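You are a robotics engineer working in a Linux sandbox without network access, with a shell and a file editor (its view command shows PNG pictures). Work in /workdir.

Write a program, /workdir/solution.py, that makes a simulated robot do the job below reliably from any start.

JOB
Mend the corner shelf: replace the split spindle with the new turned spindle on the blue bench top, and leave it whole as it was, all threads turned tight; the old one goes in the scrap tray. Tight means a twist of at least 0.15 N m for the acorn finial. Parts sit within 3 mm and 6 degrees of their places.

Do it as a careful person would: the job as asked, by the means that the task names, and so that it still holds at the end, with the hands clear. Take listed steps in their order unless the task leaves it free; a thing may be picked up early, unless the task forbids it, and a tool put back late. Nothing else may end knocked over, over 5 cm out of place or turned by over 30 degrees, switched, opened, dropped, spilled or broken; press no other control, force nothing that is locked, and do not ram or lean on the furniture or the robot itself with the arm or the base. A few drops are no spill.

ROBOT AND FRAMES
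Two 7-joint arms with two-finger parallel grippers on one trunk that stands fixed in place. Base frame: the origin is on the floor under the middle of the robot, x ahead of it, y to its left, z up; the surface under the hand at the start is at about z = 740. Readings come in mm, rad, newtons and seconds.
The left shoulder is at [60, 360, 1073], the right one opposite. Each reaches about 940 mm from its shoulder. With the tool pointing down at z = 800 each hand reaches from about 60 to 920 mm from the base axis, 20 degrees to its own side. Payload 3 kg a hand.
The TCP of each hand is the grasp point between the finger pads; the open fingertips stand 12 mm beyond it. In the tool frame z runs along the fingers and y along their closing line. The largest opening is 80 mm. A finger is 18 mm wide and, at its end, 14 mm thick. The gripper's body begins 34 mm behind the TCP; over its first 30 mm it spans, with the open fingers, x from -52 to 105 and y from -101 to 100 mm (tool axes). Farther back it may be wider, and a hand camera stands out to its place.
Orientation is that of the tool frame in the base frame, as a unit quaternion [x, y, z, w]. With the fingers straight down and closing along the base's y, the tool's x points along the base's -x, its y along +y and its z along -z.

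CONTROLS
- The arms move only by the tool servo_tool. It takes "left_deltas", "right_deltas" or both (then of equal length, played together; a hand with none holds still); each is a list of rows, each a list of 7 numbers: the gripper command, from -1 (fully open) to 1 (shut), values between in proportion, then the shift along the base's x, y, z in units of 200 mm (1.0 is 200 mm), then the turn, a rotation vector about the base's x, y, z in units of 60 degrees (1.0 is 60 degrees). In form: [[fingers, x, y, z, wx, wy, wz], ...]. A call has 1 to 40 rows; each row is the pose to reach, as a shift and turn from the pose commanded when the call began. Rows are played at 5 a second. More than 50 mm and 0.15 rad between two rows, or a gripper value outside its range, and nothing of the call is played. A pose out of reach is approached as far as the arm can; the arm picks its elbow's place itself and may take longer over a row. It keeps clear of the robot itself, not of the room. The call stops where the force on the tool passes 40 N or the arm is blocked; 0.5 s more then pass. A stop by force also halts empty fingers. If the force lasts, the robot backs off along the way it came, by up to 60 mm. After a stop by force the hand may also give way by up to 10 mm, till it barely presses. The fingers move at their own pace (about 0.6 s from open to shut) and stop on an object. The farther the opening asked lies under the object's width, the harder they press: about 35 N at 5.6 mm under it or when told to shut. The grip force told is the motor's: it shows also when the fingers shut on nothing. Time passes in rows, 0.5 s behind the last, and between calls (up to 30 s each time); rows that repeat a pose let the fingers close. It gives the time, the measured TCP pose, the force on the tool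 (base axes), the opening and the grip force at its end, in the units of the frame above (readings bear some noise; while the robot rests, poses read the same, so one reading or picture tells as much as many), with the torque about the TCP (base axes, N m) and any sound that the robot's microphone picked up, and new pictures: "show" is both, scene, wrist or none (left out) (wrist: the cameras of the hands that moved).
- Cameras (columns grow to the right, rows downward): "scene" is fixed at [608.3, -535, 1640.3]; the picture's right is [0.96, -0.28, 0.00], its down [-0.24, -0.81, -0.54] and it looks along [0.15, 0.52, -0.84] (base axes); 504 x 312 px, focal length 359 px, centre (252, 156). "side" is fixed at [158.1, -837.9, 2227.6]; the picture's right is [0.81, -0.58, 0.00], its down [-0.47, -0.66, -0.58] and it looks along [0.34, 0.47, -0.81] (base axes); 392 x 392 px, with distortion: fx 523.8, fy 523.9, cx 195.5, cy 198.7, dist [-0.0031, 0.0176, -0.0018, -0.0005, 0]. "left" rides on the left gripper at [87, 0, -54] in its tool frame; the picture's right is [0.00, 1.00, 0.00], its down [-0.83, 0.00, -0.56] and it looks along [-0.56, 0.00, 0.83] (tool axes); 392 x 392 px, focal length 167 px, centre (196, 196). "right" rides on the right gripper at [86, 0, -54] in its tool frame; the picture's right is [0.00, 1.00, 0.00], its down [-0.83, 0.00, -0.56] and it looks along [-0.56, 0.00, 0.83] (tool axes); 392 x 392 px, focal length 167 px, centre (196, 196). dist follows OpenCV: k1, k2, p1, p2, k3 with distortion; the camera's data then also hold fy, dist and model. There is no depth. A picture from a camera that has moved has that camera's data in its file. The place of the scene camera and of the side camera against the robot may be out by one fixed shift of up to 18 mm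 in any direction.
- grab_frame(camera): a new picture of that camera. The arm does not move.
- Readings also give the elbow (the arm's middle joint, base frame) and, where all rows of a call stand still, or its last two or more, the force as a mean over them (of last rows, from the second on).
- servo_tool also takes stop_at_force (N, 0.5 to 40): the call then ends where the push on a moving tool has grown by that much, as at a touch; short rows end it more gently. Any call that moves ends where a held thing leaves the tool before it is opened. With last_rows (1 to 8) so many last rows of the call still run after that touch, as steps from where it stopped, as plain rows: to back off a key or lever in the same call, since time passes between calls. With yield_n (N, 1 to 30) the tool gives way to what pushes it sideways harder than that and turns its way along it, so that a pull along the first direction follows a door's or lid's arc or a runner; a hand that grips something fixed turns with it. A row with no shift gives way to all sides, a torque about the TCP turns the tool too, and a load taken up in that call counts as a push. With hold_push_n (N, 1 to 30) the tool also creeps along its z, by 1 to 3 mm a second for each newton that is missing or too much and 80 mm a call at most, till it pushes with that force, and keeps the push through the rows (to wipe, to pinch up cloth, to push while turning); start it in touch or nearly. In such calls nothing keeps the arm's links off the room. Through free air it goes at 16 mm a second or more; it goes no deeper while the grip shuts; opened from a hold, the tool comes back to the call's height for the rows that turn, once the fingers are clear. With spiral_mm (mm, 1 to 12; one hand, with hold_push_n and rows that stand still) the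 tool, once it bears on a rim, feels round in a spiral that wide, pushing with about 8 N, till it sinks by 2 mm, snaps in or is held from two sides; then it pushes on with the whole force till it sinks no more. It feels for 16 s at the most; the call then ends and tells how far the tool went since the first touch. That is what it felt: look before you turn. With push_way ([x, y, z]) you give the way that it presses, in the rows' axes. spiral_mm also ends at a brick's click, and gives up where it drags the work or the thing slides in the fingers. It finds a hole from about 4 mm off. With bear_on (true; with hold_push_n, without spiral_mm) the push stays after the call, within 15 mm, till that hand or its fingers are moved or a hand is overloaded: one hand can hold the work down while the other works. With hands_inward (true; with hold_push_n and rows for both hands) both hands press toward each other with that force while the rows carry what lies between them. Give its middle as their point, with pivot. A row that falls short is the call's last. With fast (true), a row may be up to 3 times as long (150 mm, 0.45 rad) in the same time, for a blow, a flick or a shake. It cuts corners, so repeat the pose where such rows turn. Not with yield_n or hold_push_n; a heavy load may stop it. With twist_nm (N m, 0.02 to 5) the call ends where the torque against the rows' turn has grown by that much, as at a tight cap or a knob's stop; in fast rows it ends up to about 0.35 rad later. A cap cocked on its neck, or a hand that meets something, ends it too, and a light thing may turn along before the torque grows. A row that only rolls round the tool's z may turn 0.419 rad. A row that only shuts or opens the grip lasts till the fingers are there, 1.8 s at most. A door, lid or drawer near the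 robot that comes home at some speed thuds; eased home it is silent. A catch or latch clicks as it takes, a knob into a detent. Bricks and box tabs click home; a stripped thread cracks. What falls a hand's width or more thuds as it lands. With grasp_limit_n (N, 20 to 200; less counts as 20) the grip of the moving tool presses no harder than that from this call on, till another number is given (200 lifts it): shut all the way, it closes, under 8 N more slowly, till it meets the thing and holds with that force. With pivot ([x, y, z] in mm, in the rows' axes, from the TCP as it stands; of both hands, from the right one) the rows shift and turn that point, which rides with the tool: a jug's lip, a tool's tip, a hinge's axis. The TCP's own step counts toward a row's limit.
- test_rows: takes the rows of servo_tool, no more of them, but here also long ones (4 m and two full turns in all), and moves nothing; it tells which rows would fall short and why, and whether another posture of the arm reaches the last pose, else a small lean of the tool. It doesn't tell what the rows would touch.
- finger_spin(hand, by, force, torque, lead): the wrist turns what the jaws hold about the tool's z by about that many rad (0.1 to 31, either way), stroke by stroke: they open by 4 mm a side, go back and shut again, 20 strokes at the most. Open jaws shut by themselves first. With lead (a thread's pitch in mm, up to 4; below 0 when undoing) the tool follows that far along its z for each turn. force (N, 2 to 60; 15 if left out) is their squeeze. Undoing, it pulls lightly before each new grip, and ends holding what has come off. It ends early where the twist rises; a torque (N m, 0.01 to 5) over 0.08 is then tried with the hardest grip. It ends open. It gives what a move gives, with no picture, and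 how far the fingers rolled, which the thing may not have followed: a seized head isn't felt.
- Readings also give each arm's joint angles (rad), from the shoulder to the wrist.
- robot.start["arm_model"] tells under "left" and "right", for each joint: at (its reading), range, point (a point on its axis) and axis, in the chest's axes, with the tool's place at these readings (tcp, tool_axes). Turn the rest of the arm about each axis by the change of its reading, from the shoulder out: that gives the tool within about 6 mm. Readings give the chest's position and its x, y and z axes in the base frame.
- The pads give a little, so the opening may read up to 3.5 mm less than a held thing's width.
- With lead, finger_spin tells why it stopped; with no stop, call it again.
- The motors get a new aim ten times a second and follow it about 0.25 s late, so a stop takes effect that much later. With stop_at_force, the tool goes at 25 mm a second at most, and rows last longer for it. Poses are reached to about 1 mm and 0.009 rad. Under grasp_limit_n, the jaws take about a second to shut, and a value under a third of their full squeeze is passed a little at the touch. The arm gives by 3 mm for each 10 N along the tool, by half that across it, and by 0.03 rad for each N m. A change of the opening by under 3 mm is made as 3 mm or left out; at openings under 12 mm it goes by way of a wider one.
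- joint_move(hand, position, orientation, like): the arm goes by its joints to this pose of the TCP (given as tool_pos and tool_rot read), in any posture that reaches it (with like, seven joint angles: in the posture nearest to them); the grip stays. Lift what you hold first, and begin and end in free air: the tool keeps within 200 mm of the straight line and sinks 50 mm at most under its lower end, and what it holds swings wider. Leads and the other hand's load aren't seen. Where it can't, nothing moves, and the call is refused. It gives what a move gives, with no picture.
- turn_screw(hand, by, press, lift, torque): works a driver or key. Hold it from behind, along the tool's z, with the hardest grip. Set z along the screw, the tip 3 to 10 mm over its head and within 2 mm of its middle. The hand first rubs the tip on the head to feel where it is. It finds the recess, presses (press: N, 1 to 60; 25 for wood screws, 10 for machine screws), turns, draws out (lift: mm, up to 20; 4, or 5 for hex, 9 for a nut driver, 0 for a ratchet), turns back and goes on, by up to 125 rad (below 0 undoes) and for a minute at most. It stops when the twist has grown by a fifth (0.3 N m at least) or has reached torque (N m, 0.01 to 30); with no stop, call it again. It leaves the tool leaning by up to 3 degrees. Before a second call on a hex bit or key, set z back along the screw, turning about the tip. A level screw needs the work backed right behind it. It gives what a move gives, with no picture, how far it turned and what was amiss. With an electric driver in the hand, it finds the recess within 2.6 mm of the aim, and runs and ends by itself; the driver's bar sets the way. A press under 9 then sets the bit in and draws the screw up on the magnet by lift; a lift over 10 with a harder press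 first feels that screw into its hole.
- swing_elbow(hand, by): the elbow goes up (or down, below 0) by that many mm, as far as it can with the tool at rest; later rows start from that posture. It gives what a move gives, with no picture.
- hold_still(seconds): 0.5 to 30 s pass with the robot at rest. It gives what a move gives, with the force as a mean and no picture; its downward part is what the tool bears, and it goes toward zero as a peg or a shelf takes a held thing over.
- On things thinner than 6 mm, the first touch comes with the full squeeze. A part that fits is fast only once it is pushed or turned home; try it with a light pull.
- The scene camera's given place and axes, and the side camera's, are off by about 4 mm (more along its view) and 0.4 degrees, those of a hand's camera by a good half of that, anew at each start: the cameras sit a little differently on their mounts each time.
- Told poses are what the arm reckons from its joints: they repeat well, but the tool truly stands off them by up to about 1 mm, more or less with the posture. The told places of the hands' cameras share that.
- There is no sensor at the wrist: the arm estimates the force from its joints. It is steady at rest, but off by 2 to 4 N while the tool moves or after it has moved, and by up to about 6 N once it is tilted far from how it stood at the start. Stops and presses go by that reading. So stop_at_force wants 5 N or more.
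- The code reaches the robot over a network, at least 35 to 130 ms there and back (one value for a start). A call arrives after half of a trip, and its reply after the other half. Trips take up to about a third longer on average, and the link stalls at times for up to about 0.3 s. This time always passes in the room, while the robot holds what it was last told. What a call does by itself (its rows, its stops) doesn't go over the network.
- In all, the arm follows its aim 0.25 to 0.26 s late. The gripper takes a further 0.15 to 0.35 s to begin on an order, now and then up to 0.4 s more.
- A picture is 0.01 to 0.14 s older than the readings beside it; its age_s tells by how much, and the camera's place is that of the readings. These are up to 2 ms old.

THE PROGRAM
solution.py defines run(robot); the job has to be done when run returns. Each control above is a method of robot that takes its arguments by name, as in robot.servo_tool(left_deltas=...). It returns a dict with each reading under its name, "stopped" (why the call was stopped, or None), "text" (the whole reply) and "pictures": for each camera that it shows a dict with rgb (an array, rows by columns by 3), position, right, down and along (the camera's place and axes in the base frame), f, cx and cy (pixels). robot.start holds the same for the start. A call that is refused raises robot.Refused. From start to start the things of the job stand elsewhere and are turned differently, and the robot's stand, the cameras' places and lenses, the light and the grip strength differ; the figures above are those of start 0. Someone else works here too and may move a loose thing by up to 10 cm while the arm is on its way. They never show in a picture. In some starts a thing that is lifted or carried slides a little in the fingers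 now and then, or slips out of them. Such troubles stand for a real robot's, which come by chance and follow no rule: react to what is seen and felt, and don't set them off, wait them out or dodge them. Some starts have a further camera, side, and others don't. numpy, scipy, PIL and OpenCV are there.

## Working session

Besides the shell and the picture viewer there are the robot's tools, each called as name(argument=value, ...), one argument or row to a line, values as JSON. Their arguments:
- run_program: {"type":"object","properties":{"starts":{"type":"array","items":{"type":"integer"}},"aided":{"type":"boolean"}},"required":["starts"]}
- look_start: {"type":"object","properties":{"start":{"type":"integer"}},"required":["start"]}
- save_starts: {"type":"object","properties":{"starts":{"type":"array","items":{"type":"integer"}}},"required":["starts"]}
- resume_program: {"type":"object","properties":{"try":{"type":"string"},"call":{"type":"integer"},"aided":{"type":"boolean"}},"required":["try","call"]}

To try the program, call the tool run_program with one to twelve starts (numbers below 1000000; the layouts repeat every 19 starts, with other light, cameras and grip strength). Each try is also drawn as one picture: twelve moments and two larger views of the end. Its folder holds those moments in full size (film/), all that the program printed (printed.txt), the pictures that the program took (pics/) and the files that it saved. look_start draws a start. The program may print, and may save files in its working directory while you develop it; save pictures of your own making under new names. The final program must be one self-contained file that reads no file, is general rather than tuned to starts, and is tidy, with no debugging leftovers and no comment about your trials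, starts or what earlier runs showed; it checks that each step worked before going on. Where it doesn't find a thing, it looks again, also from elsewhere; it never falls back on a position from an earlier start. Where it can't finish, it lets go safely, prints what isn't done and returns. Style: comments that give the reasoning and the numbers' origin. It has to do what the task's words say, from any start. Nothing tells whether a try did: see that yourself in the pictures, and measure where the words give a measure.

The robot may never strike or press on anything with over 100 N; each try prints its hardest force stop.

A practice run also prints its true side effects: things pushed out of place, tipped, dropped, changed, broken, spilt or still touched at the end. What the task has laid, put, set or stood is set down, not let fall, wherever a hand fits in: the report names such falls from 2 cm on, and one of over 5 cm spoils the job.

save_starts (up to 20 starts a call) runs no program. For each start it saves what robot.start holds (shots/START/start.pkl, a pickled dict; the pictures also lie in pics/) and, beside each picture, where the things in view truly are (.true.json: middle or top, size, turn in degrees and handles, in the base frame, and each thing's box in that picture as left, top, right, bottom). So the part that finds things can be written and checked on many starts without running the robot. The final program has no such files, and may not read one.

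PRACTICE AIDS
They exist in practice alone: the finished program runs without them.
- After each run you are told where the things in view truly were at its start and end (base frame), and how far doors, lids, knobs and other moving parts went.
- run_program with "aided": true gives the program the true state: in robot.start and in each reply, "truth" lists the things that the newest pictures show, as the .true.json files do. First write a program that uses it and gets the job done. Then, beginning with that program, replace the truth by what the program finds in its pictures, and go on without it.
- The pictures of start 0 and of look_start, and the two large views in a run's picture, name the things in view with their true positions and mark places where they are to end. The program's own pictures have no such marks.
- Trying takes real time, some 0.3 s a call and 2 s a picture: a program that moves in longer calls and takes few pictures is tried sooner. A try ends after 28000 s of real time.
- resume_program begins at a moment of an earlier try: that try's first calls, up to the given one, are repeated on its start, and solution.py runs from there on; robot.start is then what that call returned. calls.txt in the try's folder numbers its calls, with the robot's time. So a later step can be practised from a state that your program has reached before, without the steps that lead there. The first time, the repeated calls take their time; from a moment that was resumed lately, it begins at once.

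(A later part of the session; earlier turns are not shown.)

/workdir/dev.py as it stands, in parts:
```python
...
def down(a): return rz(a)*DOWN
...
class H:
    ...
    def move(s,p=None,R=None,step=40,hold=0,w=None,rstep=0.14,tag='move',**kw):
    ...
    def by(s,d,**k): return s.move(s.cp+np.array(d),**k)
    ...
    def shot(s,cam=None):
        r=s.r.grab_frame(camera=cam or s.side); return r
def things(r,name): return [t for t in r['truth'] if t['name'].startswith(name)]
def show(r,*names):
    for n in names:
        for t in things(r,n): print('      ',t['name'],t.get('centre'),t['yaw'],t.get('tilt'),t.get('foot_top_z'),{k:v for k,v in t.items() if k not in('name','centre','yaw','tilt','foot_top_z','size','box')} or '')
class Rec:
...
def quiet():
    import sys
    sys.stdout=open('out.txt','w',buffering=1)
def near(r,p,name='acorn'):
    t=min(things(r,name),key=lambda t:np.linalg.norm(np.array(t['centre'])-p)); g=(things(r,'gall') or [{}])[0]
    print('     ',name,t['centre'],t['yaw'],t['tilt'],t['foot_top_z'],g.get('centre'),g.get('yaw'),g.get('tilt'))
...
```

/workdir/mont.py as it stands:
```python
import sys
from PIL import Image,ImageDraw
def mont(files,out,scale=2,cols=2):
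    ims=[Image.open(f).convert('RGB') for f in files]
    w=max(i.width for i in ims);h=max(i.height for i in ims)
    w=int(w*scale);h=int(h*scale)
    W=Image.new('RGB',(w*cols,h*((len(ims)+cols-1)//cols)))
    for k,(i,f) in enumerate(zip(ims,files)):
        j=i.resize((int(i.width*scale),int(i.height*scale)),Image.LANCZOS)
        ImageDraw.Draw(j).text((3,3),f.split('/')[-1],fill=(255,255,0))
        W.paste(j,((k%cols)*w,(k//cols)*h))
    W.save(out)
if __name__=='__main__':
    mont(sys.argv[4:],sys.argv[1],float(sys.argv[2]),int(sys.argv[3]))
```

run_program(
  starts=[1],
  aided=true,
)

```text
start 1: the program ran to its end; ended at 219 s after 70 calls; force stops 0; side effects: none; picture: runs/007_start1/film.png
truly, at the start (base frame, mm): galleried corner shelf middle [561.0, -96.0, 793.0], turned 111.0 degrees; turned spindle middle [674.0, -108.0, 790.0], turned 111.0 degrees; turned spindle middle [615.0, -360.0, 789.0], turned -90.0 degrees; turned spindle middle [638.0, -16.0, 790.0], turned 111.0 degrees; turned spindle middle [646.0, -172.0, 790.0], turned 111.0 degrees; turned spindle middle [600.0, -190.0, 790.0], turned 111.0 degrees; turned spindle middle [554.0, -207.0, 790.0], turned 111.0 degrees; lower gallery rail middle [656.0, -60.0, 829.0], turned 111.0 degrees; upper gallery rail middle [598.0, -190.0, 829.0], turned -159.0 degrees; acorn finial middle [692.0, -154.0, 857.0], turned 111.0 degrees; acorn finial middle [620.0, 30.0, 857.0], turned 111.0 degrees; acorn finial middle [508.0, -225.0, 857.0], turned 111.0 degrees; split spindle middle [656.0, -62.0, 790.0], turned 111.0 degrees; scrap tray top [615.0, 230.0, 744.0], turned -90.0 degrees; scrap tray middle [615.0, 230.0, 757.0], turned -90.0 degrees
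truly, at the end (base frame, mm): galleried corner shelf middle [561.0, -97.0, 793.0], turned 111.0 degrees; turned spindle middle [674.0, -109.0, 790.0], turned 111.0 degrees; turned spindle middle [615.0, -360.0, 789.0], turned -90.0 degrees; turned spindle middle [638.0, -17.0, 790.0], turned 112.0 degrees; turned spindle middle [646.0, -173.0, 790.0], turned 111.0 degrees; turned spindle middle [601.0, -191.0, 790.0], turned 111.0 degrees; turned spindle middle [555.0, -208.0, 790.0], turned 111.0 degrees; lower gallery rail middle [656.0, -61.0, 829.0], turned 111.0 degrees; upper gallery rail middle [599.0, -191.0, 829.0], turned -159.0 degrees; acorn finial middle [420.0, -430.0, 759.0], turned -158.0 degrees; acorn finial middle [420.0, -510.0, 759.0], turned 178.0 degrees; acorn finial middle [419.0, -350.0, 759.0], turned -147.0 degrees; split spindle middle [656.0, -63.0, 790.0], turned 111.0 degrees; scrap tray top [615.0, 230.0, 744.0], turned -90.0 degrees
```

```bash
cd /workdir; d=$(ls -d runs/* | tail -1); cut -c1-210 $d/out.txt; tail -1 $d/calls.txt
```

```text
2.2 move p [ 399.3  449.6 1149.7] e [-0.7 -0.4 -0.3] [-2. -2. -2.] yaw -0.1 F [-0.1, 0.4, -0.7] T [0.0, 0.05, 0.11] w 79.9 0.0  
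4.3 move p [ 507.6 -224.9  901.8] e [-0.4  0.1 -0.2] [0. 0. 0.] yaw 0.0 F [-0.7, 1.7, -1.6] T [-0.13, -0.17, 0.05] w 40.0 0.1  
5.7 move p [ 507.9 -224.6  901.9] e [-0.1  0.4 -0.1] [-2.8  0.1 -5.2] yaw -93.4 F [-1.4, -0.3, -0.7] T [0.11, -0.16, -0.04] w 40.0 0.1  
7.1 move p [ 508.  -225.1  857.7] e [ 0.  -0.1 -0.3] [-2.8  0.1  3.3] yaw -92.9 F [-0.9, -0.9, 0.3] T [-0.01, -0.14, -0.18] w 40.0 0.1  
[0.176, 0.168, 0.11, 2.51, -0.049, 0.466, 1.951]
14.3 rows p [ 508.5 -224.5  859. ] e [0.5  0.5  0.14] [-2.8  0.1 -2.4] yaw -93.2 F [-1.2, 0.7, -0.1] T [-0.09, -0.22, -0.18] w 35.6 0.0  
21.5 rows p [ 507.7 -224.7  859.7] e [-0.3   0.3  -0.02] [  0.    0.  -12.3] yaw -93.8 F [-0.8, 0.2, -0.8] T [0.03, -0.21, -0.15] w 36.0 0.2  
28.9 rows p [ 508.  -225.1  860.5] e [ 0.   -0.1  -0.08] [ 1.4 -1.5 -6.6] yaw -93.5 F [1.1, -0.8, -1.4] T [0.07, 0.01, -0.13] w 36.4 0.0  
36.4 rows p [ 507.9 -225.2  861.3] e [-0.1  -0.2  -0.14] [-5.6  3.  -3.8] yaw -93.3 F [-0.4, 1.6, -3.0] T [0.01, -0.12, -0.03] w 36.0 0.1  
43.7 rows p [ 508.1 -225.   862.4] e [0.1 0.  0.1] [ 0.  0. -8.] yaw -93.6 F [-0.7, 0.8, -0.7] T [-0.18, -0.33, 0.05] w 36.0 0.0  
51.0 rows p [ 508.3 -224.6  863.5] e [0.3  0.4  0.34] [-0.1 -2.8 -5.2] yaw -93.4 F [-0.7, -0.2, -1.0] T [0.06, -0.24, -0.05] w 36.4 0.0  
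58.7 rows p [ 508.6 -224.9  864. ] e [ 0.6   0.1  -0.02] [-5.6  3.  -5.2] yaw -93.4 F [-0.6, 0.4, -0.1] T [0.21, -0.31, -0.04] w 35.6 0.1  
59.7 move p [ 508.2 -224.8  864.4] e [0.2  0.2  0.38] [-2.8  2.9  0.5] yaw -93.1 F [0.0, 0.3, -0.8] T [0.23, -0.25, -0.16] w 24.8 33.2  
61.3 move p [ 508.  -224.3  864.4] e [0.   0.7  0.08] [ 0.4 -2.   3.3] yaw 21.7 F [-1.4, 1.0, -2.3] T [-0.07, -0.24, -0.1] w 24.8 31.9  
      acorn [507.0, -225.0, 863.0] -126.0 0 [844.0, 882.0] [560.0, -96.0, 793.0] 111.0 0
62.5 move p [ 507.7 -224.6  869. ] e [-0.3   0.4   0.68] [ 0.4 -2.  -0.6] yaw 21.5 F [-0.9, -0.2, -2.2] T [0.02, -0.2, -0.05] w 24.8 33.4  
63.7 move p [ 507.8 -224.7  913.7] e [-0.2   0.3   0.38] [ 0.4 -2.  -0.6] yaw 21.5 F [-0.4, -0.5, -0.8] T [0.04, -0.21, -0.04] w 24.8 32.8  
      acorn [507.0, -225.0, 912.0] -126.0 0 [893.0, 932.0] [560.0, -96.0, 793.0] 111.0 0
65.3 move p [ 419.2 -349.8  900.6] e [-0.8  0.2  0.6] [-2. -2.  2.] yaw 0.1 F [-0.1, -0.7, -1.6] T [0.04, -0.11, -0.08] w 24.8 32.7  
66.7 move p [ 419.4 -350.4  768.1] e [-0.6 -0.4  0.1] [-2. -2.  4.] yaw 0.2 F [-0.1, 1.3, -0.6] T [-0.16, -0.23, 0.03] w 24.8 32.9  
68.6 move p [ 419.4 -349.7  760. ] e [-0.6  0.3  2. ] [-4.  0.  4.] yaw 0.2 F [-1.7, 1.6, -0.3] T [-0.18, -0.29, -0.08] w 24.8 33.2 stopped in row 5 (right hand): the force on the tool changed by as much as was
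69.8 move p [ 419.4 -349.7  759.9] e [ 0.   0.  -0.1] [0. 0. 0.] yaw 0.2 F [-1.5, 1.7, -0.7] T [-0.19, -0.3, -0.08] w 44.6 0.0  
70.8 move p [ 420.  -349.7  819.3] e [ 0.6  0.  -0.7] [ 2.  0. -0.] yaw 0.2 F [-2.2, 0.8, -1.3] T [0.04, -0.39, -0.03] w 44.6 0.0  
      acorn [419.0, -350.0, 759.0] -147.0 0 [740.0, 778.0] [560.0, -96.0, 793.0] 111.0 0
72.2 move p [ 419.7 -350.   904.9] e [-0.3  0.  -0.1] [ 2.  0. -0.] yaw 0.2 F [0.4, -0.6, 0.2] T [0.16, -0.09, -0.05] w 44.6 0.1  
140.89508414268494
75.0 move p [ 692.3 -153.6  901.5] e [ 0.3  0.4 -0.5] [ 2.  0. -6.] yaw -0.3 F [-0.7, 1.2, -3.3] T [-0.12, -0.21, -0.11] w 39.6 0.0  
76.5 move p [ 692.7 -154.3  902.4] e [ 0.7 -0.3  0.4] [  1.8  -7.  -12. ] yaw -84.6 F [-1.7, -0.9, -0.1] T [0.16, -0.28, -0.03] w 39.6 0.0  
77.9 move p [ 692.6 -154.2  858.2] e [ 0.6 -0.2  0.2] [ 3.1 -5.5 -3.6] yaw -84.1 F [-1.2, -0.1, -1.4] T [-0.12, -0.18, -0.14] w 39.6 0.0  
[0.232, 0.618, 0.091, 1.756, -0.077, 0.764, 1.829]
85.1 rows p [ 692.7 -154.5  859.1] e [ 0.7  -0.5   0.24] [  3.1  -5.5 -14.9] yaw -84.7 F [-1.3, 0.8, -0.7] T [-0.08, -0.17, 0.01] w 36.0 0.0  
92.5 rows p [ 693.  -153.8  860.1] e [1.   0.2  0.38] [  5.9  -5.3 -12. ] yaw -84.6 F [-1.7, -0.4, -1.4] T [0.07, -0.33, -0.17] w 35.6 0.0  
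100.0 rows p [ 692.6 -154.3  861.2] e [ 0.6  -0.3   0.62] [  0.    0.  -10.6] yaw -84.5 F [-1.7, -0.1, 1.5] T [-0.02, -0.26, -0.08] w 36.0 0.0  
107.2 rows p [ 692.1 -154.1  861.6] e [ 0.1  -0.1   0.16] [ -2.5  -5.8 -12. ] yaw -84.6 F [-1.0, 1.0, -0.7] T [-0.15, -0.25, -0.09] w 36.4 0.0  
114.7 rows p [ 692.2 -154.1  862.5] e [ 0.2 -0.1  0.2] [  1.8  -7.  -10.6] yaw -84.5 F [-2.1, 0.6, 0.8] T [-0.11, -0.34, -0.16] w 35.6 0.0  
122.0 rows p [ 693.  -154.2  864.1] e [ 1.   -0.2   0.94] [  0.2  -2.8 -10.6] yaw -84.5 F [-0.3, 0.8, 0.0] T [0.02, -0.19, -0.14] w 36.0 0.1  
129.4 rows p [ 692.5 -154.   864.3] e [0.5  0.   0.28] [ -1.2  -4.3 -17.7] yaw -84.9 F [-0.4, -0.5, -1.7] T [0.14, -0.17, -0.06] w 36.4 0.1  
130.6 move p [ 692.8 -154.1  864.6] e [ 0.8  -0.1   0.58] [-2.5 -5.8 -2.1] yaw -84.0 F [-0.5, 0.7, -1.1] T [0.03, -0.19, -0.14] w 24.5 32.8  
132.2 move p [ 692.8 -153.6  864.8] e [0.8  0.4  0.48] [ 0.   0.  -5.8] yaw 30.4 F [-2.2, 0.7, -2.7] T [-0.18, -0.42, -0.3] w 24.5 33.1  
      acorn [693.0, -154.0, 863.0] -127.0 0 [844.0, 882.0] [561.0, -99.0, 793.0] 112.0 0
133.4 move p [ 692.8 -153.6  868.5] e [0.8  0.4  0.18] [ 0.   0.  -7.7] yaw 30.3 F [-1.7, -0.3, -2.7] T [0.02, -0.35, -0.27] w 24.5 32.7  
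134.7 move p [ 692.6 -153.4  913.4] e [0.6  0.6  0.08] [ 0.   0.  -7.7] yaw 30.3 F [-1.1, -0.1, -1.8] T [0.06, -0.3, -0.17] w 24.5 32.7  
      acorn [692.0, -154.0, 911.0] -128.0 0 [892.0, 931.0] [561.0, -99.0, 793.0] 112.0 0
137.5 move p [ 420.3 -430.7  900.3] e [ 0.3 -0.7  0.3] [ 0.  0. -4.] yaw -0.2 F [1.0, -0.4, -0.8] T [-0.11, 0.13, -0.21] w 24.5 33.2  
138.9 move p [ 421.2 -430.   768.1] e [1.2 0.  0.1] [ 4.  0. -6.] yaw -0.3 F [-1.5, 0.2, -1.4] T [-0.01, -0.24, 0.02] w 24.1 33.0  
140.7 move p [ 420.3 -429.8  760.9] e [0.3 0.2 2.9] [ 2.  2. -4.] yaw -0.2 F [-1.2, 0.2, -1.0] T [-0.02, -0.18, -0.04] w 24.1 33.2 stopped in row 5 (right hand): the force on the tool changed by as much as was 
141.9 move p [ 420.3 -429.7  760.9] e [0.  0.1 0. ] [0. 0. 0.] yaw -0.2 F [-1.1, 0.2, -1.0] T [-0.02, -0.16, -0.04] w 45.4 0.0  
143.1 move p [ 420.3 -430.2  821.1] e [ 0.  -0.4  0.2] [ 2. -0. -2.] yaw -0.3 F [0.4, -1.5, -1.4] T [0.12, -0.01, -0.02] w 45.4 0.1  
      acorn [420.0, -430.0, 759.0] -158.0 0 [740.0, 778.0] [561.0, -99.0, 793.0] 112.0 0
144.4 move p [ 420.4 -429.7  905.1] e [0.4 0.3 0.1] [ 2. -2. -0.] yaw -0.2 F [-0.9, 0.9, -1.0] T [-0.06, -0.11, -0.06] w 45.4 0.0  
279.18761110305786
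148.0 move p [620.2  29.7 901.6] e [ 0.2 -0.3 -0.4] [ 4.  2. -4.] yaw -0.2 F [-2.1, 0.7, -0.9] T [0.02, -0.35, -0.11] w 40.3 0.0  
149.3 move p [619.8  29.5 902.1] e [-0.2 -0.5  0.1] [-1.7  1.  -7.3] yaw -60.9 F [-1.7, -1.0, -0.4] T [0.15, -0.34, -0.07] w 40.3 0.0  
150.7 move p [620.4  29.7 857.8] e [ 0.4 -0.3 -0.2] [-0.7  2.7 -0.1] yaw -60.5 F [-1.3, -0.2, -0.8] T [-0.03, -0.23, -0.16] w 40.3 0.0  
[0.271, 0.71, 0.393, 1.656, -0.342, 0.843, 1.862]
157.7 rows p [620.7  29.8 859.6] e [ 0.7  -0.2   0.74] [-3.  -5.2 -7.3] yaw -60.9 F [-0.4, -0.1, -1.2] T [-0.05, -0.13, -0.03] w 36.4 0.0  
165.6 rows p [620.8  29.3 859.8] e [ 0.8  -0.7   0.08] [ 0.7 -2.7 -9.1] yaw -61.0 F [0.2, -0.4, -1.7] T [0.03, -0.03, -0.27] w 36.0 0.1  
173.0 rows p [620.6  29.4 860.9] e [ 0.6  -0.6   0.32] [ 0.   0.  -9.1] yaw -61.0 F [-1.9, 2.0, -0.4] T [-0.23, -0.29, -0.07] w 35.6 0.1  
180.4 rows p [620.   29.6 861.8] e [ 0.   -0.4   0.36] [ -3.   -5.2 -11.8] yaw -61.2 F [-1.5, 1.0, -1.2] T [-0.14, -0.32, -0.09] w 35.6 0.1  
188.2 rows p [620.3  29.7 862.6] e [ 0.3 -0.3  0.3] [ 1.7 -1.  -2.9] yaw -60.7 F [-0.1, 1.1, -1.4] T [0.08, -0.17, -0.14] w 36.0 0.1  
195.8 rows p [621.   29.6 863.1] e [ 1.   -0.4  -0.06] [ 2.7  0.7 -7.3] yaw -60.9 F [0.4, 0.1, -2.4] T [-0.02, -0.13, -0.1] w 35.6 0.1  
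203.3 rows p [620.2  29.9 864.7] e [ 0.2  -0.1   0.68] [ 0.   0.  -4.6] yaw -60.8 F [0.0, -0.5, 0.5] T [0.12, -0.24, -0.14] w 35.6 0.1  
204.3 move p [620.5  29.4 864.5] e [ 0.5  -0.6   0.48] [ 0.   0.  -4.6] yaw -60.8 F [-0.5, -0.2, -0.2] T [0.06, -0.36, -0.07] w 24.8 32.5  
205.9 move p [620.   30.  864.9] e [0.   0.   0.58] [ 3.6 -2.7 -1.5] yaw 54.0 F [0.0, -0.7, -0.7] T [0.07, -0.32, 0.03] w 24.8 32.9  
      acorn [620.0, 29.0, 863.0] -128.0 0 [844.0, 882.0] [561.0, -97.0, 793.0] 111.0 0
207.1 move p [620.6  29.4 868.2] e [ 0.6  -0.6  -0.12] [ 5.4 -1.7 -6. ] yaw 53.7 F [-0.6, 0.8, -0.5] T [-0.08, -0.24, -0.05] w 24.8 33.1  
208.3 move p [619.8  29.5 913.6] e [-0.2  -0.5   0.28] [ 2.7 -0.9 -6. ] yaw 53.7 F [-0.2, 1.4, -0.8] T [-0.24, -0.2, -0.09] w 24.8 33.0  
      acorn [620.0, 29.0, 912.0] -128.0 0 [893.0, 931.0] [561.0, -97.0, 793.0] 111.0 0
212.1 move p [ 419.8 -509.9  900.4] e [-0.2  0.1  0.4] [ 4.  0. -2.] yaw -0.1 F [-0.2, 0.8, -0.9] T [0.03, -0.08, -0.08] w 24.8 33.3  
213.5 move p [ 420.3 -510.5  768.7] e [ 0.3 -0.5  0.7] [ 4. -2. -2.] yaw -0.1 F [0.0, -0.3, -1.9] T [0.06, -0.07, -0.07] w 24.8 33.0  
215.6 move p [ 420.2 -510.4  760.6] e [ 0.2 -0.4  2.6] [ 4.  0. -2.] yaw -0.1 F [-0.8, 1.8, -2.1] T [-0.09, -0.32, -0.15] w 24.8 32.9 stopped in row 5 (right hand): the force on the tool changed by as much as w
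216.8 move p [ 420.2 -510.4  760.6] e [0. 0. 0.] [0. 0. 0.] yaw -0.1 F [-0.9, 1.7, -2.2] T [-0.09, -0.32, -0.15] w 44.6 0.1  
217.9 move p [ 419.8 -509.7  820.2] e [-0.4  0.7 -0.4] [0. 0. 0.] yaw -0.1 F [-1.8, 1.6, -1.5] T [-0.16, -0.09, -0.01] w 44.6 0.1  
      acorn [420.0, -510.0, 759.0] 178.0 0 [740.0, 778.0] [561.0, -97.0, 793.0] 111.0 0
219.3 move p [ 420.7 -509.9  905.2] e [0.7 0.1 0.2] [-0. -4. -0.] yaw -0.1 F [-1.7, -0.1, -0.1] T [-0.05, -0.34, -0.17] w 44.6 0.0  
424.66154742240906
70 219.3 s servo_tool
```

```bash
cd /workdir && cat > solution.py <<'E'
import sys; sys.path.insert(0,'/workdir')
from dev import *
def run(robot):
    quiet(); t0=time.time()
    robot=Rec(robot)
    h=H(robot,'right')
    a=np.radians(111.2)
    h.move([600,-100,930],down(a-np.radians(135)),w=70,hold=1); h.shot()
    for name,c,yaw,park in (('upper',[598.6,-191.0],a-np.pi/2,[560,-520]),('lower',[656,-61],a,[560,-590])):
        h.move([*c,880],down(yaw),w=50,hold=1); h.shot()
        h.move([*c,834],hold=2)
        h.move(w=0,grasp_limit_n=200); h.shot()
        for i in range(4): h.by([0,0,3],hold=1)
        h.by([0,0,25],step=5,hold=1)
        r=h.shot(); near(r,h.p,name); show(r,'turned','split'); h.shot('scene')
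        h.by([0,0,40])
        h.move([*park,900],down(0))
        h.move([*park,762])
        h.move([*park,750],stop_at_force=5,step=2)
        h.move(w=50)
        h.move([*park,830]); near(h.shot(),h.p,name)
        h.move([*park,900])
    h.move([656,-63,860],down(a-np.pi/2),hold=1); h.shot()
    h.move([656,-63,800],hold=2); h.shot()
    h.move(w=0); h.shot()
    for i in range(4): h.by([0,0,3],hold=1)
    h.by([0,0,15],step=5,hold=1)
    r=h.shot(); near(r,h.p,'split')
    print(time.time()-t0)
E
```

```text
(no output)
```

resume_program(
  try="007_start1",
  call=70,
  aided=true,
)

```text
start 1: the program ran to its end; ended at 283 s after 54 calls; force stops 0; side effects: gallery split is still touched; picture: runs/008_start1/film.png
truly, at the start (base frame, mm): galleried corner shelf middle [561.0, -96.0, 793.0], turned 111.0 degrees; turned spindle middle [674.0, -108.0, 790.0], turned 111.0 degrees; turned spindle middle [615.0, -360.0, 789.0], turned -90.0 degrees; turned spindle middle [638.0, -16.0, 790.0], turned 111.0 degrees; turned spindle middle [646.0, -172.0, 790.0], turned 111.0 degrees; turned spindle middle [600.0, -190.0, 790.0], turned 111.0 degrees; turned spindle middle [554.0, -207.0, 790.0], turned 111.0 degrees; lower gallery rail middle [656.0, -60.0, 829.0], turned 111.0 degrees; upper gallery rail middle [598.0, -190.0, 829.0], turned -159.0 degrees; acorn finial middle [692.0, -154.0, 857.0], turned 111.0 degrees; acorn finial middle [620.0, 30.0, 857.0], turned 111.0 degrees; acorn finial middle [508.0, -225.0, 857.0], turned 111.0 degrees; split spindle middle [656.0, -62.0, 790.0], turned 111.0 degrees; scrap tray top [615.0, 230.0, 744.0], turned -90.0 degrees; scrap tray middle [615.0, 230.0, 757.0],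 turned -90.0 degrees
truly, at the end (base frame, mm): galleried corner shelf middle [561.0, -98.0, 793.0], turned 111.0 degrees; turned spindle middle [674.0, -110.0, 790.0], turned 112.0 degrees; turned spindle middle [615.0, -360.0, 789.0], turned -90.0 degrees; turned spindle middle [638.0, -18.0, 790.0], turned 111.0 degrees; turned spindle middle [646.0, -174.0, 790.0], turned 111.0 degrees; turned spindle middle [600.0, -192.0, 790.0], turned 111.0 degrees; turned spindle middle [554.0, -209.0, 790.0], turned 111.0 degrees; lower gallery rail middle [561.0, -590.0, 749.0], turned 0.0 degrees; upper gallery rail middle [561.0, -521.0, 749.0], turned -180.0 degrees; acorn finial middle [420.0, -430.0, 759.0], turned -158.0 degrees; acorn finial middle [420.0, -510.0, 759.0], turned 178.0 degrees; acorn finial middle [419.0, -350.0, 759.0], turned -147.0 degrees; split spindle middle [656.0, -65.0, 808.0], turned 111.0 degrees; scrap tray top [615.0, 230.0, 744.0], turned -90.0 degrees; shelf leaflet middle [925.0, -209.0, 873.0], turned -102.0 degrees; scrap tray middle [615.0, 230.0, 757.0], turned -90.0 degrees
```

```bash
cd /workdir; d=$(ls -d runs/* | tail -1); echo $d; cut -c1-170 $d/out.txt; tail -1 $d/calls.txt; ls $d/pics/*.png; python3 mont.py pics/m1.png 1.25 4 $(ls $d/pics/*right.png | tail -11)
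```

```text
runs/008_start1
222.7 move p [598.9 -99.7 929.5] e [-1.1  0.3 -0.5] [-3.1  4.7  6.5] yaw -23.4 F [-2.1, -0.1, -0.9] T [0.06, -0.4, -0.13] w 69.8 0.0  
224.9 move p [ 597.4 -190.7  879.7] e [-1.2  0.3 -0.3] [ 2.3 -1.6 -1.9] yaw 21.1 F [-0.9, -0.1, -0.1] T [0.01, -0.29, -0.04] w 49.7 0.0  
226.5 move p [ 597.7 -191.2  833.7] e [-0.9 -0.2 -0.3] [ 2.3 -1.6 -3.9] yaw 21.0 F [0.3, -0.7, 0.1] T [0.06, -0.1, -0.13] w 49.7 0.1  
227.7 move p [ 597.6 -191.2  833.6] e [-1.  -0.2 -0.4] [ 2.   0.4 -3.9] yaw 21.0 F [0.1, -0.6, 0.1] T [0.09, -0.15, -0.13] w 23.8 33.2  
228.9 move p [ 597.5 -191.2  836.2] e [-1.1 -0.2 -0.8] [ 2.3 -1.6 -3.9] yaw 21.0 F [0.2, -0.7, -1.6] T [0.1, -0.07, -0.05] w 23.8 33.0  
229.9 move p [ 597.4 -190.9  839.2] e [-1.2  0.1 -0.8] [ 2.3 -1.6 -3.9] yaw 21.0 F [0.3, -0.3, -2.0] T [-0.01, -0.18, -0.15] w 23.8 32.9  
231.0 move p [ 597.7 -191.1  842.5] e [-0.9 -0.1 -0.5] [ 2.3 -1.6 -3.9] yaw 21.0 F [-1.3, -0.6, -1.3] T [0.02, -0.29, -0.14] w 23.8 32.8  
232.0 move p [ 597.6 -191.   845.4] e [-1.   0.  -0.6] [ 2.3 -1.6 -3.9] yaw 21.0 F [-0.4, -0.4, -2.5] T [0.05, -0.16, -0.2] w 23.8 33.4  
233.8 move p [ 598.1 -190.7  871. ] e [-0.5  0.3  0. ] [ 2.3 -1.6 -3.9] yaw 21.0 F [-0.2, 0.4, -1.6] T [-0.15, -0.16, -0.1] w 23.8 33.2  
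      upper [600.0, -191.0, 867.0] -159.0 0 [858.0, 876.0] [561.0, -97.0, 793.0] 111.0 0
       turned spindle [674.0, -109.0, 790.0] 111.0 0 [752.0, 828.0] 
       turned spindle [615.0, -360.0, 789.0] -90.0 0 [751.0, 827.0] 
       turned spindle [638.0, -17.0, 790.0] 112.0 0 [752.0, 828.0] 
       turned spindle [646.0, -173.0, 790.0] 111.0 0 [752.0, 828.0] 
       turned spindle [601.0, -191.0, 790.0] 111.0 0 [752.0, 828.0] 
       turned spindle [555.0, -208.0, 790.0] 111.0 0 [752.0, 828.0] 
       split spindle [656.0, -63.0, 790.0] 111.0 0 [752.0, 828.0] 
234.9 move p [ 597.8 -190.8  910.9] e [-0.8  0.2 -0.1] [ 0.   0.  -1.9] yaw 21.1 F [1.1, 0.8, -2.5] T [-0.07, 0.07, 0.05] w 23.8 33.3  
237.6 move p [ 559.5 -520.4  899.6] e [-0.5 -0.4 -0.4] [-4.  0.  2.] yaw 0.1 F [-0.5, 0.1, -2.1] T [0.02, -0.24, -0.13] w 23.8 33.3  
239.0 move p [ 559.3 -520.1  761.3] e [-0.7 -0.1 -0.7] [-4.  0.  2.] yaw 0.1 F [-1.8, 1.0, -0.1] T [-0.09, -0.26, -0.12] w 23.8 33.1  
241.0 move p [ 559.4 -520.   753.1] e [-0.6  0.   3.1] [-4. -2.  2.] yaw 0.1 F [-1.1, 0.7, -0.3] T [-0.2, -0.36, -0.04] w 23.8 33.0 stopped in row 6 (right hand): the for
242.2 move p [ 559.4 -520.   753.1] e [0. 0. 0.] [0. 0. 0.] yaw 0.1 F [-1.4, 0.8, -0.6] T [-0.19, -0.31, -0.03] w 50.0 0.0  
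243.3 move p [ 559.8 -519.5  829.4] e [-0.2  0.5 -0.6] [ 0. -2.  0.] yaw 0.1 F [-0.3, -0.6, -2.1] T [0.12, -0.22, -0.16] w 50.0 0.0  
      upper [561.0, -521.0, 749.0] -180.0 0 [740.0, 758.0] [561.0, -97.0, 793.0] 111.0 0
244.4 move p [ 559.5 -519.8  899.4] e [-0.5  0.2 -0.6] [ 0. -2.  0.] yaw 0.1 F [-0.2, 1.7, -0.8] T [-0.08, -0.11, -0.17] w 50.0 0.2  
248.1 move p [655.5 -61.2 879.4] e [-0.5 -0.2 -0.6] [-7.2  0.1  2.6] yaw 111.3 F [0.7, 1.5, -0.9] T [-0.04, -0.1, -0.21] w 50.0 0.0  
249.6 move p [655.8 -61.3 834. ] e [-0.2 -0.3  0. ] [-6.7 -2.7 -0.2] yaw 111.2 F [-0.2, 0.1, -2.2] T [0.04, -0.24, -0.12] w 50.0 0.0  
251.0 move p [655.8 -61.3 834. ] e [-0.2 -0.3  0. ] [-6.7 -2.7 -0.2] yaw 111.2 F [-0.2, 0.4, -2.3] T [-0.05, -0.28, -0.11] w 23.8 33.0  
252.2 move p [655.5 -61.6 837. ] e [-0.5 -0.6  0. ] [-6.7 -2.7 -0.2] yaw 111.2 F [-0.6, -1.4, -3.1] T [0.22, -0.26, -0.18] w 23.8 32.8  
253.2 move p [656.  -61.1 839.8] e [ 0.  -0.1 -0.2] [-6.7 -2.7 -0.2] yaw 111.2 F [-0.6, -0.5, -3.8] T [0.01, -0.23, -0.27] w 23.8 32.6  
254.3 move p [655.9 -61.  842.8] e [-0.1  0.  -0.2] [-6.7 -2.7 -0.2] yaw 111.2 F [-0.4, -0.6, -4.0] T [0.02, -0.28, -0.21] w 23.8 33.3  
255.3 move p [655.9 -61.2 845.3] e [-0.1 -0.2 -0.7] [-6.7 -2.7 -0.2] yaw 111.2 F [-0.7, 0.3, -3.0] T [-0.08, -0.35, -0.13] w 23.8 33.2  
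257.1 move p [656.  -60.7 870.8] e [ 0.   0.3 -0.2] [-6.7 -2.7 -0.2] yaw 111.2 F [-1.1, 0.0, -3.6] T [0.06, -0.34, -0.23] w 23.8 33.8  
      lower [655.0, -61.0, 866.0] 111.0 0 [857.0, 875.0] [561.0, -97.0, 793.0] 111.0 0
       turned spindle [674.0, -109.0, 790.0] 111.0 0 [752.0, 828.0] 
       turned spindle [615.0, -360.0, 789.0] -90.0 0 [751.0, 827.0] 
       turned spindle [638.0, -17.0, 790.0] 112.0 0 [752.0, 828.0] 
       turned spindle [646.0, -173.0, 790.0] 111.0 0 [752.0, 828.0] 
       turned spindle [601.0, -191.0, 790.0] 111.0 0 [752.0, 828.0] 
       turned spindle [555.0, -208.0, 790.0] 111.0 0 [752.0, 828.0] 
       split spindle [656.0, -63.0, 790.0] 111.0 0 [752.0, 828.0] 
258.4 move p [655.6 -60.7 911.6] e [-0.4  0.3  0.6] [-6.7 -2.7 -0.2] yaw 111.2 F [-1.1, 0.2, -2.0] T [0.03, -0.27, -0.19] w 23.8 32.8  
262.6 move p [ 560.2 -589.3  900. ] e [0.2 0.7 0. ] [-4.  0.  6.] yaw 0.3 F [-0.5, -1.8, -0.9] T [0.14, -0.05, -0.17] w 23.8 32.8  
264.2 move p [ 559.9 -589.4  762.3] e [-0.1  0.6  0.3] [ 6.  0. -4.] yaw -0.2 F [-1.8, 0.3, -2.1] T [-0.01, -0.48, -0.23] w 23.8 32.8  
266.2 move p [ 560.1 -589.3  753.9] e [0.1 0.7 3.9] [ 2.  2. -4.] yaw -0.2 F [-2.1, 1.5, -0.5] T [-0.18, -0.4, -0.1] w 23.8 33.3 stopped in row 6 (right hand): the force 
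268.4 move p [ 560.1 -589.5  752.9] e [ 0.  -0.2 -1. ] [0. 0. 0.] yaw -0.2 F [-2.1, 1.3, 0.0] T [-0.23, -0.39, -0.07] w 50.0 0.1  
269.4 move p [ 560.2 -590.5  828.8] e [ 0.2 -0.5 -1.2] [0. 0. 0.] yaw -0.2 F [-0.1, -0.4, -0.9] T [0.12, 0.11, -0.16] w 50.0 0.0  
      lower [561.0, -590.0, 749.0] 0.0 0 [740.0, 758.0] [561.0, -97.0, 793.0] 111.0 0
270.6 move p [ 559.4 -590.9  899.4] e [-0.6 -0.9 -0.6] [-0. -2. -0.] yaw -0.2 F [-0.8, 0.5, -0.8] T [-0.05, -0.24, -0.18] w 50.0 0.0  
274.4 move p [655.6 -63.4 858.7] e [-0.4 -0.4 -1.3] [-4.3  1.2 -1.9] yaw 21.1 F [-0.4, 0.6, -0.9] T [-0.04, -0.12, -0.05] w 50.0 0.1  
276.0 move p [657.3 -62.2 807.4] e [1.3 0.8 7.4] [-4.8 -7.   6.3] yaw 21.6 F [-3.0, 2.7, 15.7] T [-0.3, -0.32, -0.09] w 50.0 0.1  
277.5 move p [657.4 -62.2 807.4] e [1.4 0.8 7.4] [-4.4 -9.   6.3] yaw 21.6 F [-4.8, 1.3, 15.9] T [-0.27, -0.54, -0.05] w 14.0 32.9  
278.7 move p [657.4 -62.2 807.4] e [1.4 0.8 4.4] [-4.4 -9.   6.3] yaw 21.6 F [-1.9, 2.3, 9.8] T [-0.28, -0.5, -0.06] w 14.0 32.8  
279.7 move p [657.3 -62.2 807.4] e [1.3 0.8 1.4] [-2.8 -6.6  6.3] yaw 21.6 F [0.6, 3.3, 3.6] T [-0.17, -0.5, 0.01] w 14.0 33.1  
280.8 move p [656.5 -63.1 807.7] e [ 0.5 -0.1 -1.3] [-2.  -0.4  4. ] yaw 21.4 F [1.6, 2.8, -0.8] T [-0.14, -0.35, -0.11] w 14.0 32.8  
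281.8 move p [656.1 -63.7 811.2] e [ 0.1 -0.7 -0.8] [ 0.7 -3.9  4. ] yaw 21.4 F [0.7, 2.5, -2.1] T [-0.18, -0.33, -0.17] w 14.0 33.0  
283.3 move p [655.9 -63.7 825.7] e [-0.1 -0.7 -1.3] [0. 0. 4.] yaw 21.4 F [-2.2, 0.1, -1.0] T [-0.03, -0.37, -0.14] w 14.0 33.1  
      split [656.0, -65.0, 808.0] 111.0 0 [770.0, 846.0] [561.0, -98.0, 793.0] 111.0 0
128.76262307167053
124 283.4 s grab_frame
runs/008_start1/pics/098_right.png
runs/008_start1/pics/100_right.png
runs/008_start1/pics/104_right.png
runs/008_start1/pics/110_right.png
runs/008_start1/pics/111_scene.png
runs/008_start1/pics/118_right.png
runs/008_start1/pics/122_right.png
runs/008_start1/pics/125_right.png
runs/008_start1/pics/131_right.png
runs/008_start1/pics/132_scene.png
runs/008_start1/pics/139_right.png
runs/008_start1/pics/143_right.png
runs/008_start1/pics/145_right.png
runs/008_start1/pics/147_right.png
runs/008_start1/pics/153_right.png
```

View /workdir/pics/m1.png

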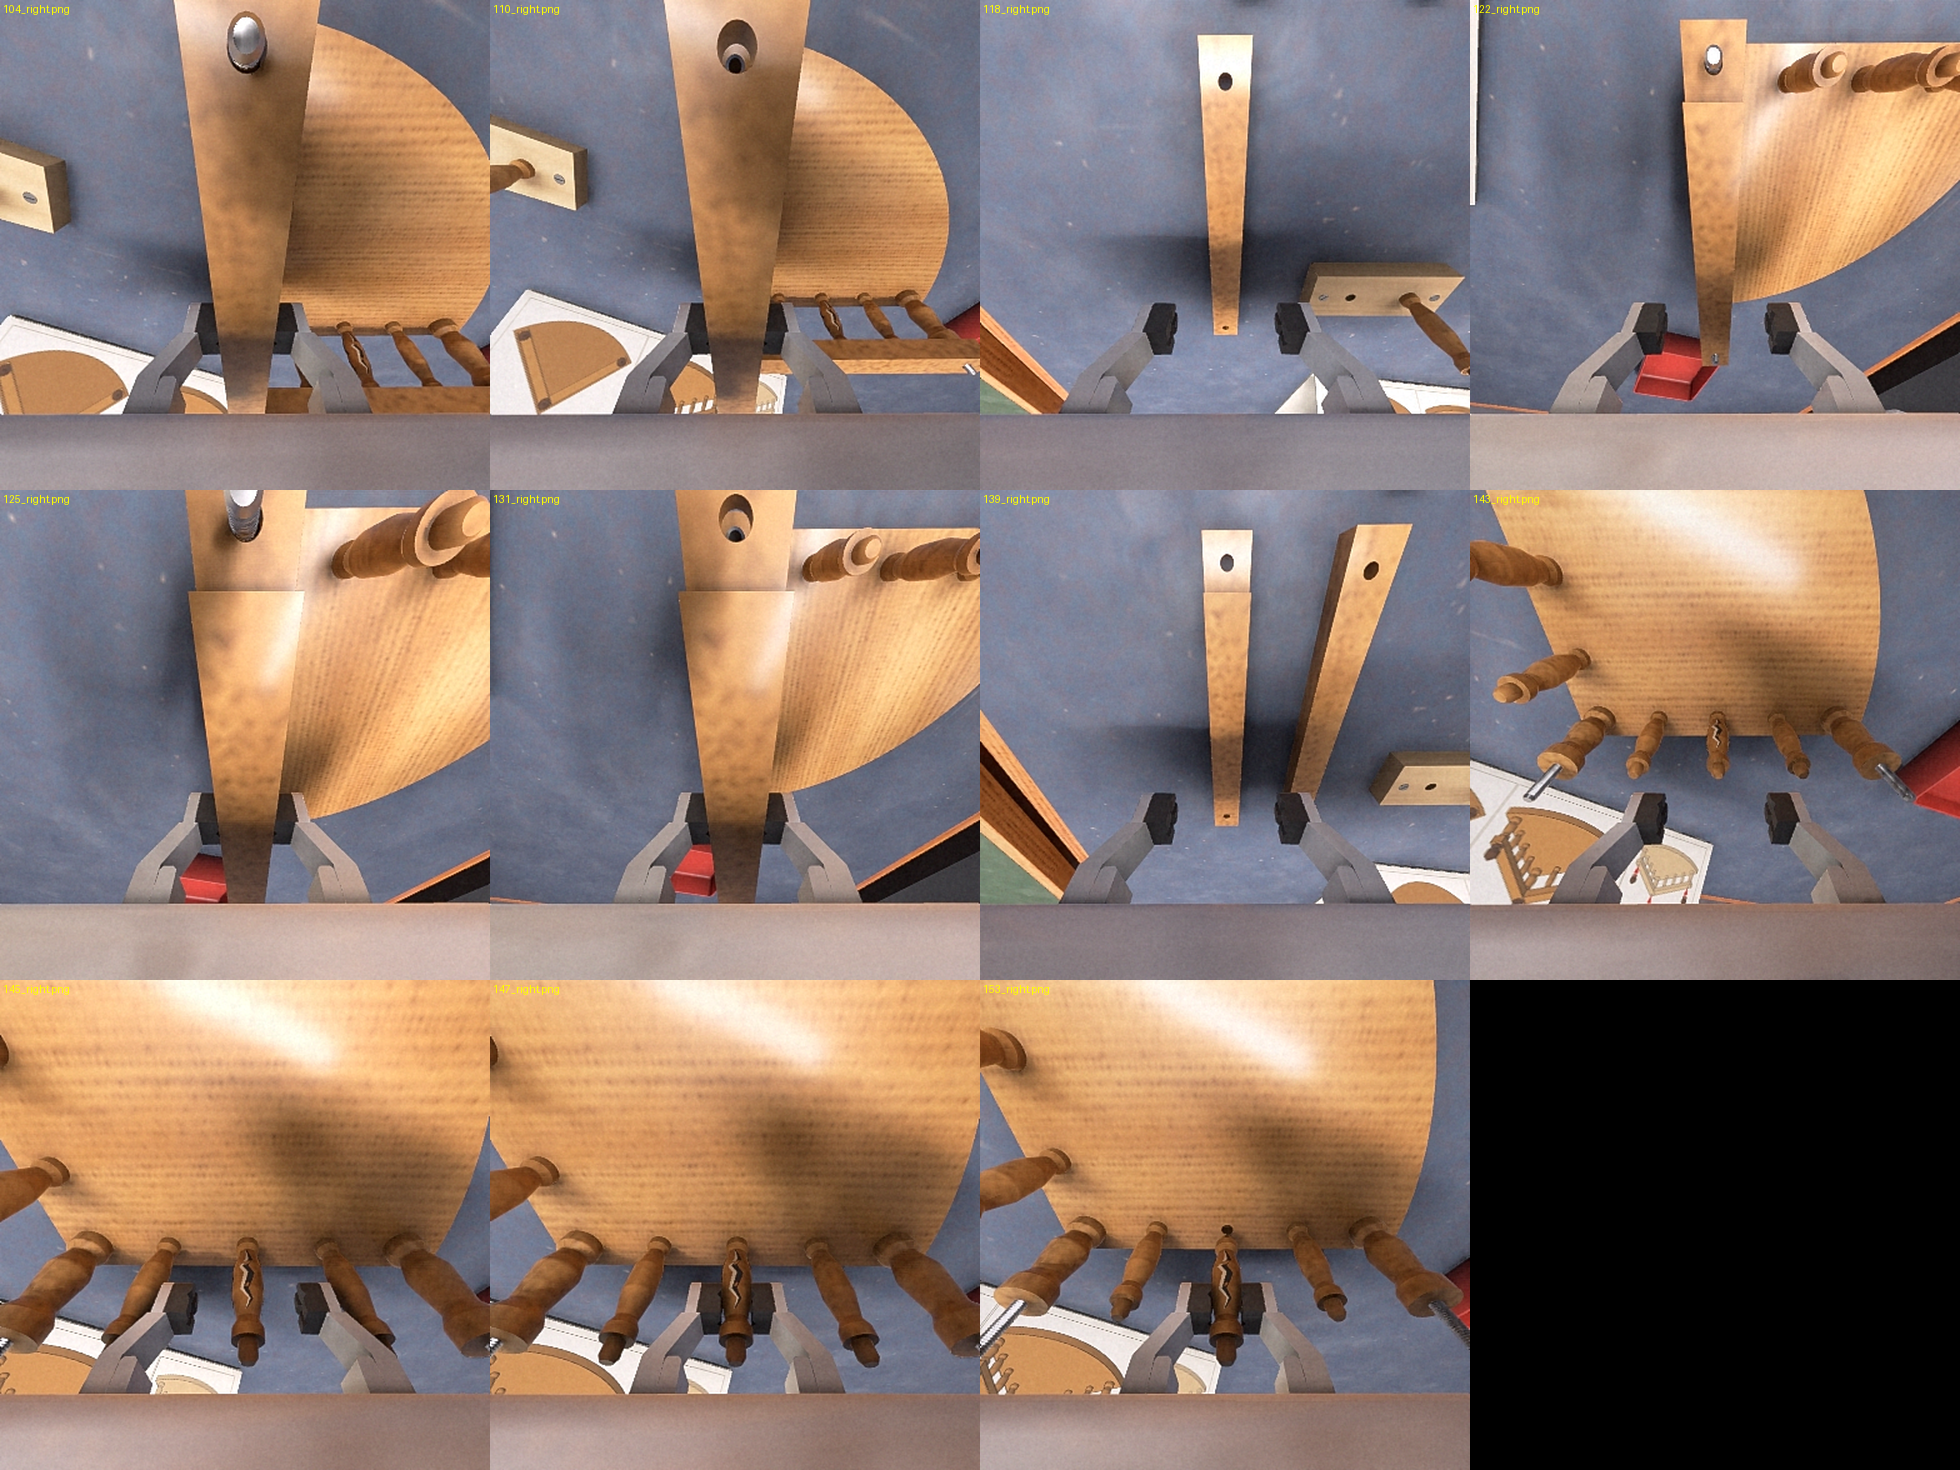

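```bash
cd /workdir && cat > solution.py <<'E'
import sys; sys.path.insert(0,'/workdir')
from dev import *
def run(robot):
    quiet(); t0=time.time()
    robot=Rec(robot)
    l=H(robot,'left'); l.move([400,450,1150])
    h=H(robot,'right')
    n=[t for t in things(robot.start,'turned') if t['centre'][2]<790][0]
    x,y=n['centre'][:2]
    show(robot.start,'gall','scrap')
    for i in range(2):
        h.move([x,y,900],down(np.pi/2),w=40,hold=1); r=h.shot(); show(r,'gall','scrap'); near(r,[x,y,789],'turned')
        h.move([x,y,808],hold=2,stop_at_force=10)
        if h.last['stopped']: break
        h.move(w=0)
        h.move([x,y,822],step=4)
        h.move([x,y,930]); near(h.shot(),h.p,'turned')
        if h.w<5: break
        h.move([420,-450,930],down(0)); near(h.shot(),h.p,'turned')
        if h.w<5: break
        h.move([x,y,930],down(np.pi/2))
        h.move([x,y,822],hold=2); near(h.shot(),h.p,'turned')
        if h.w<5: break
        h.move([x+i,y,806],step=2,stop_at_force=6)
        h.move(w=40); near(h.shot(),h.p,'turned')
    h.move([x,y,950]); r=h.shot('scene'); show(r,'gall','scrap')
    print(time.time()-t0)
E
```

```text
(no output)
```

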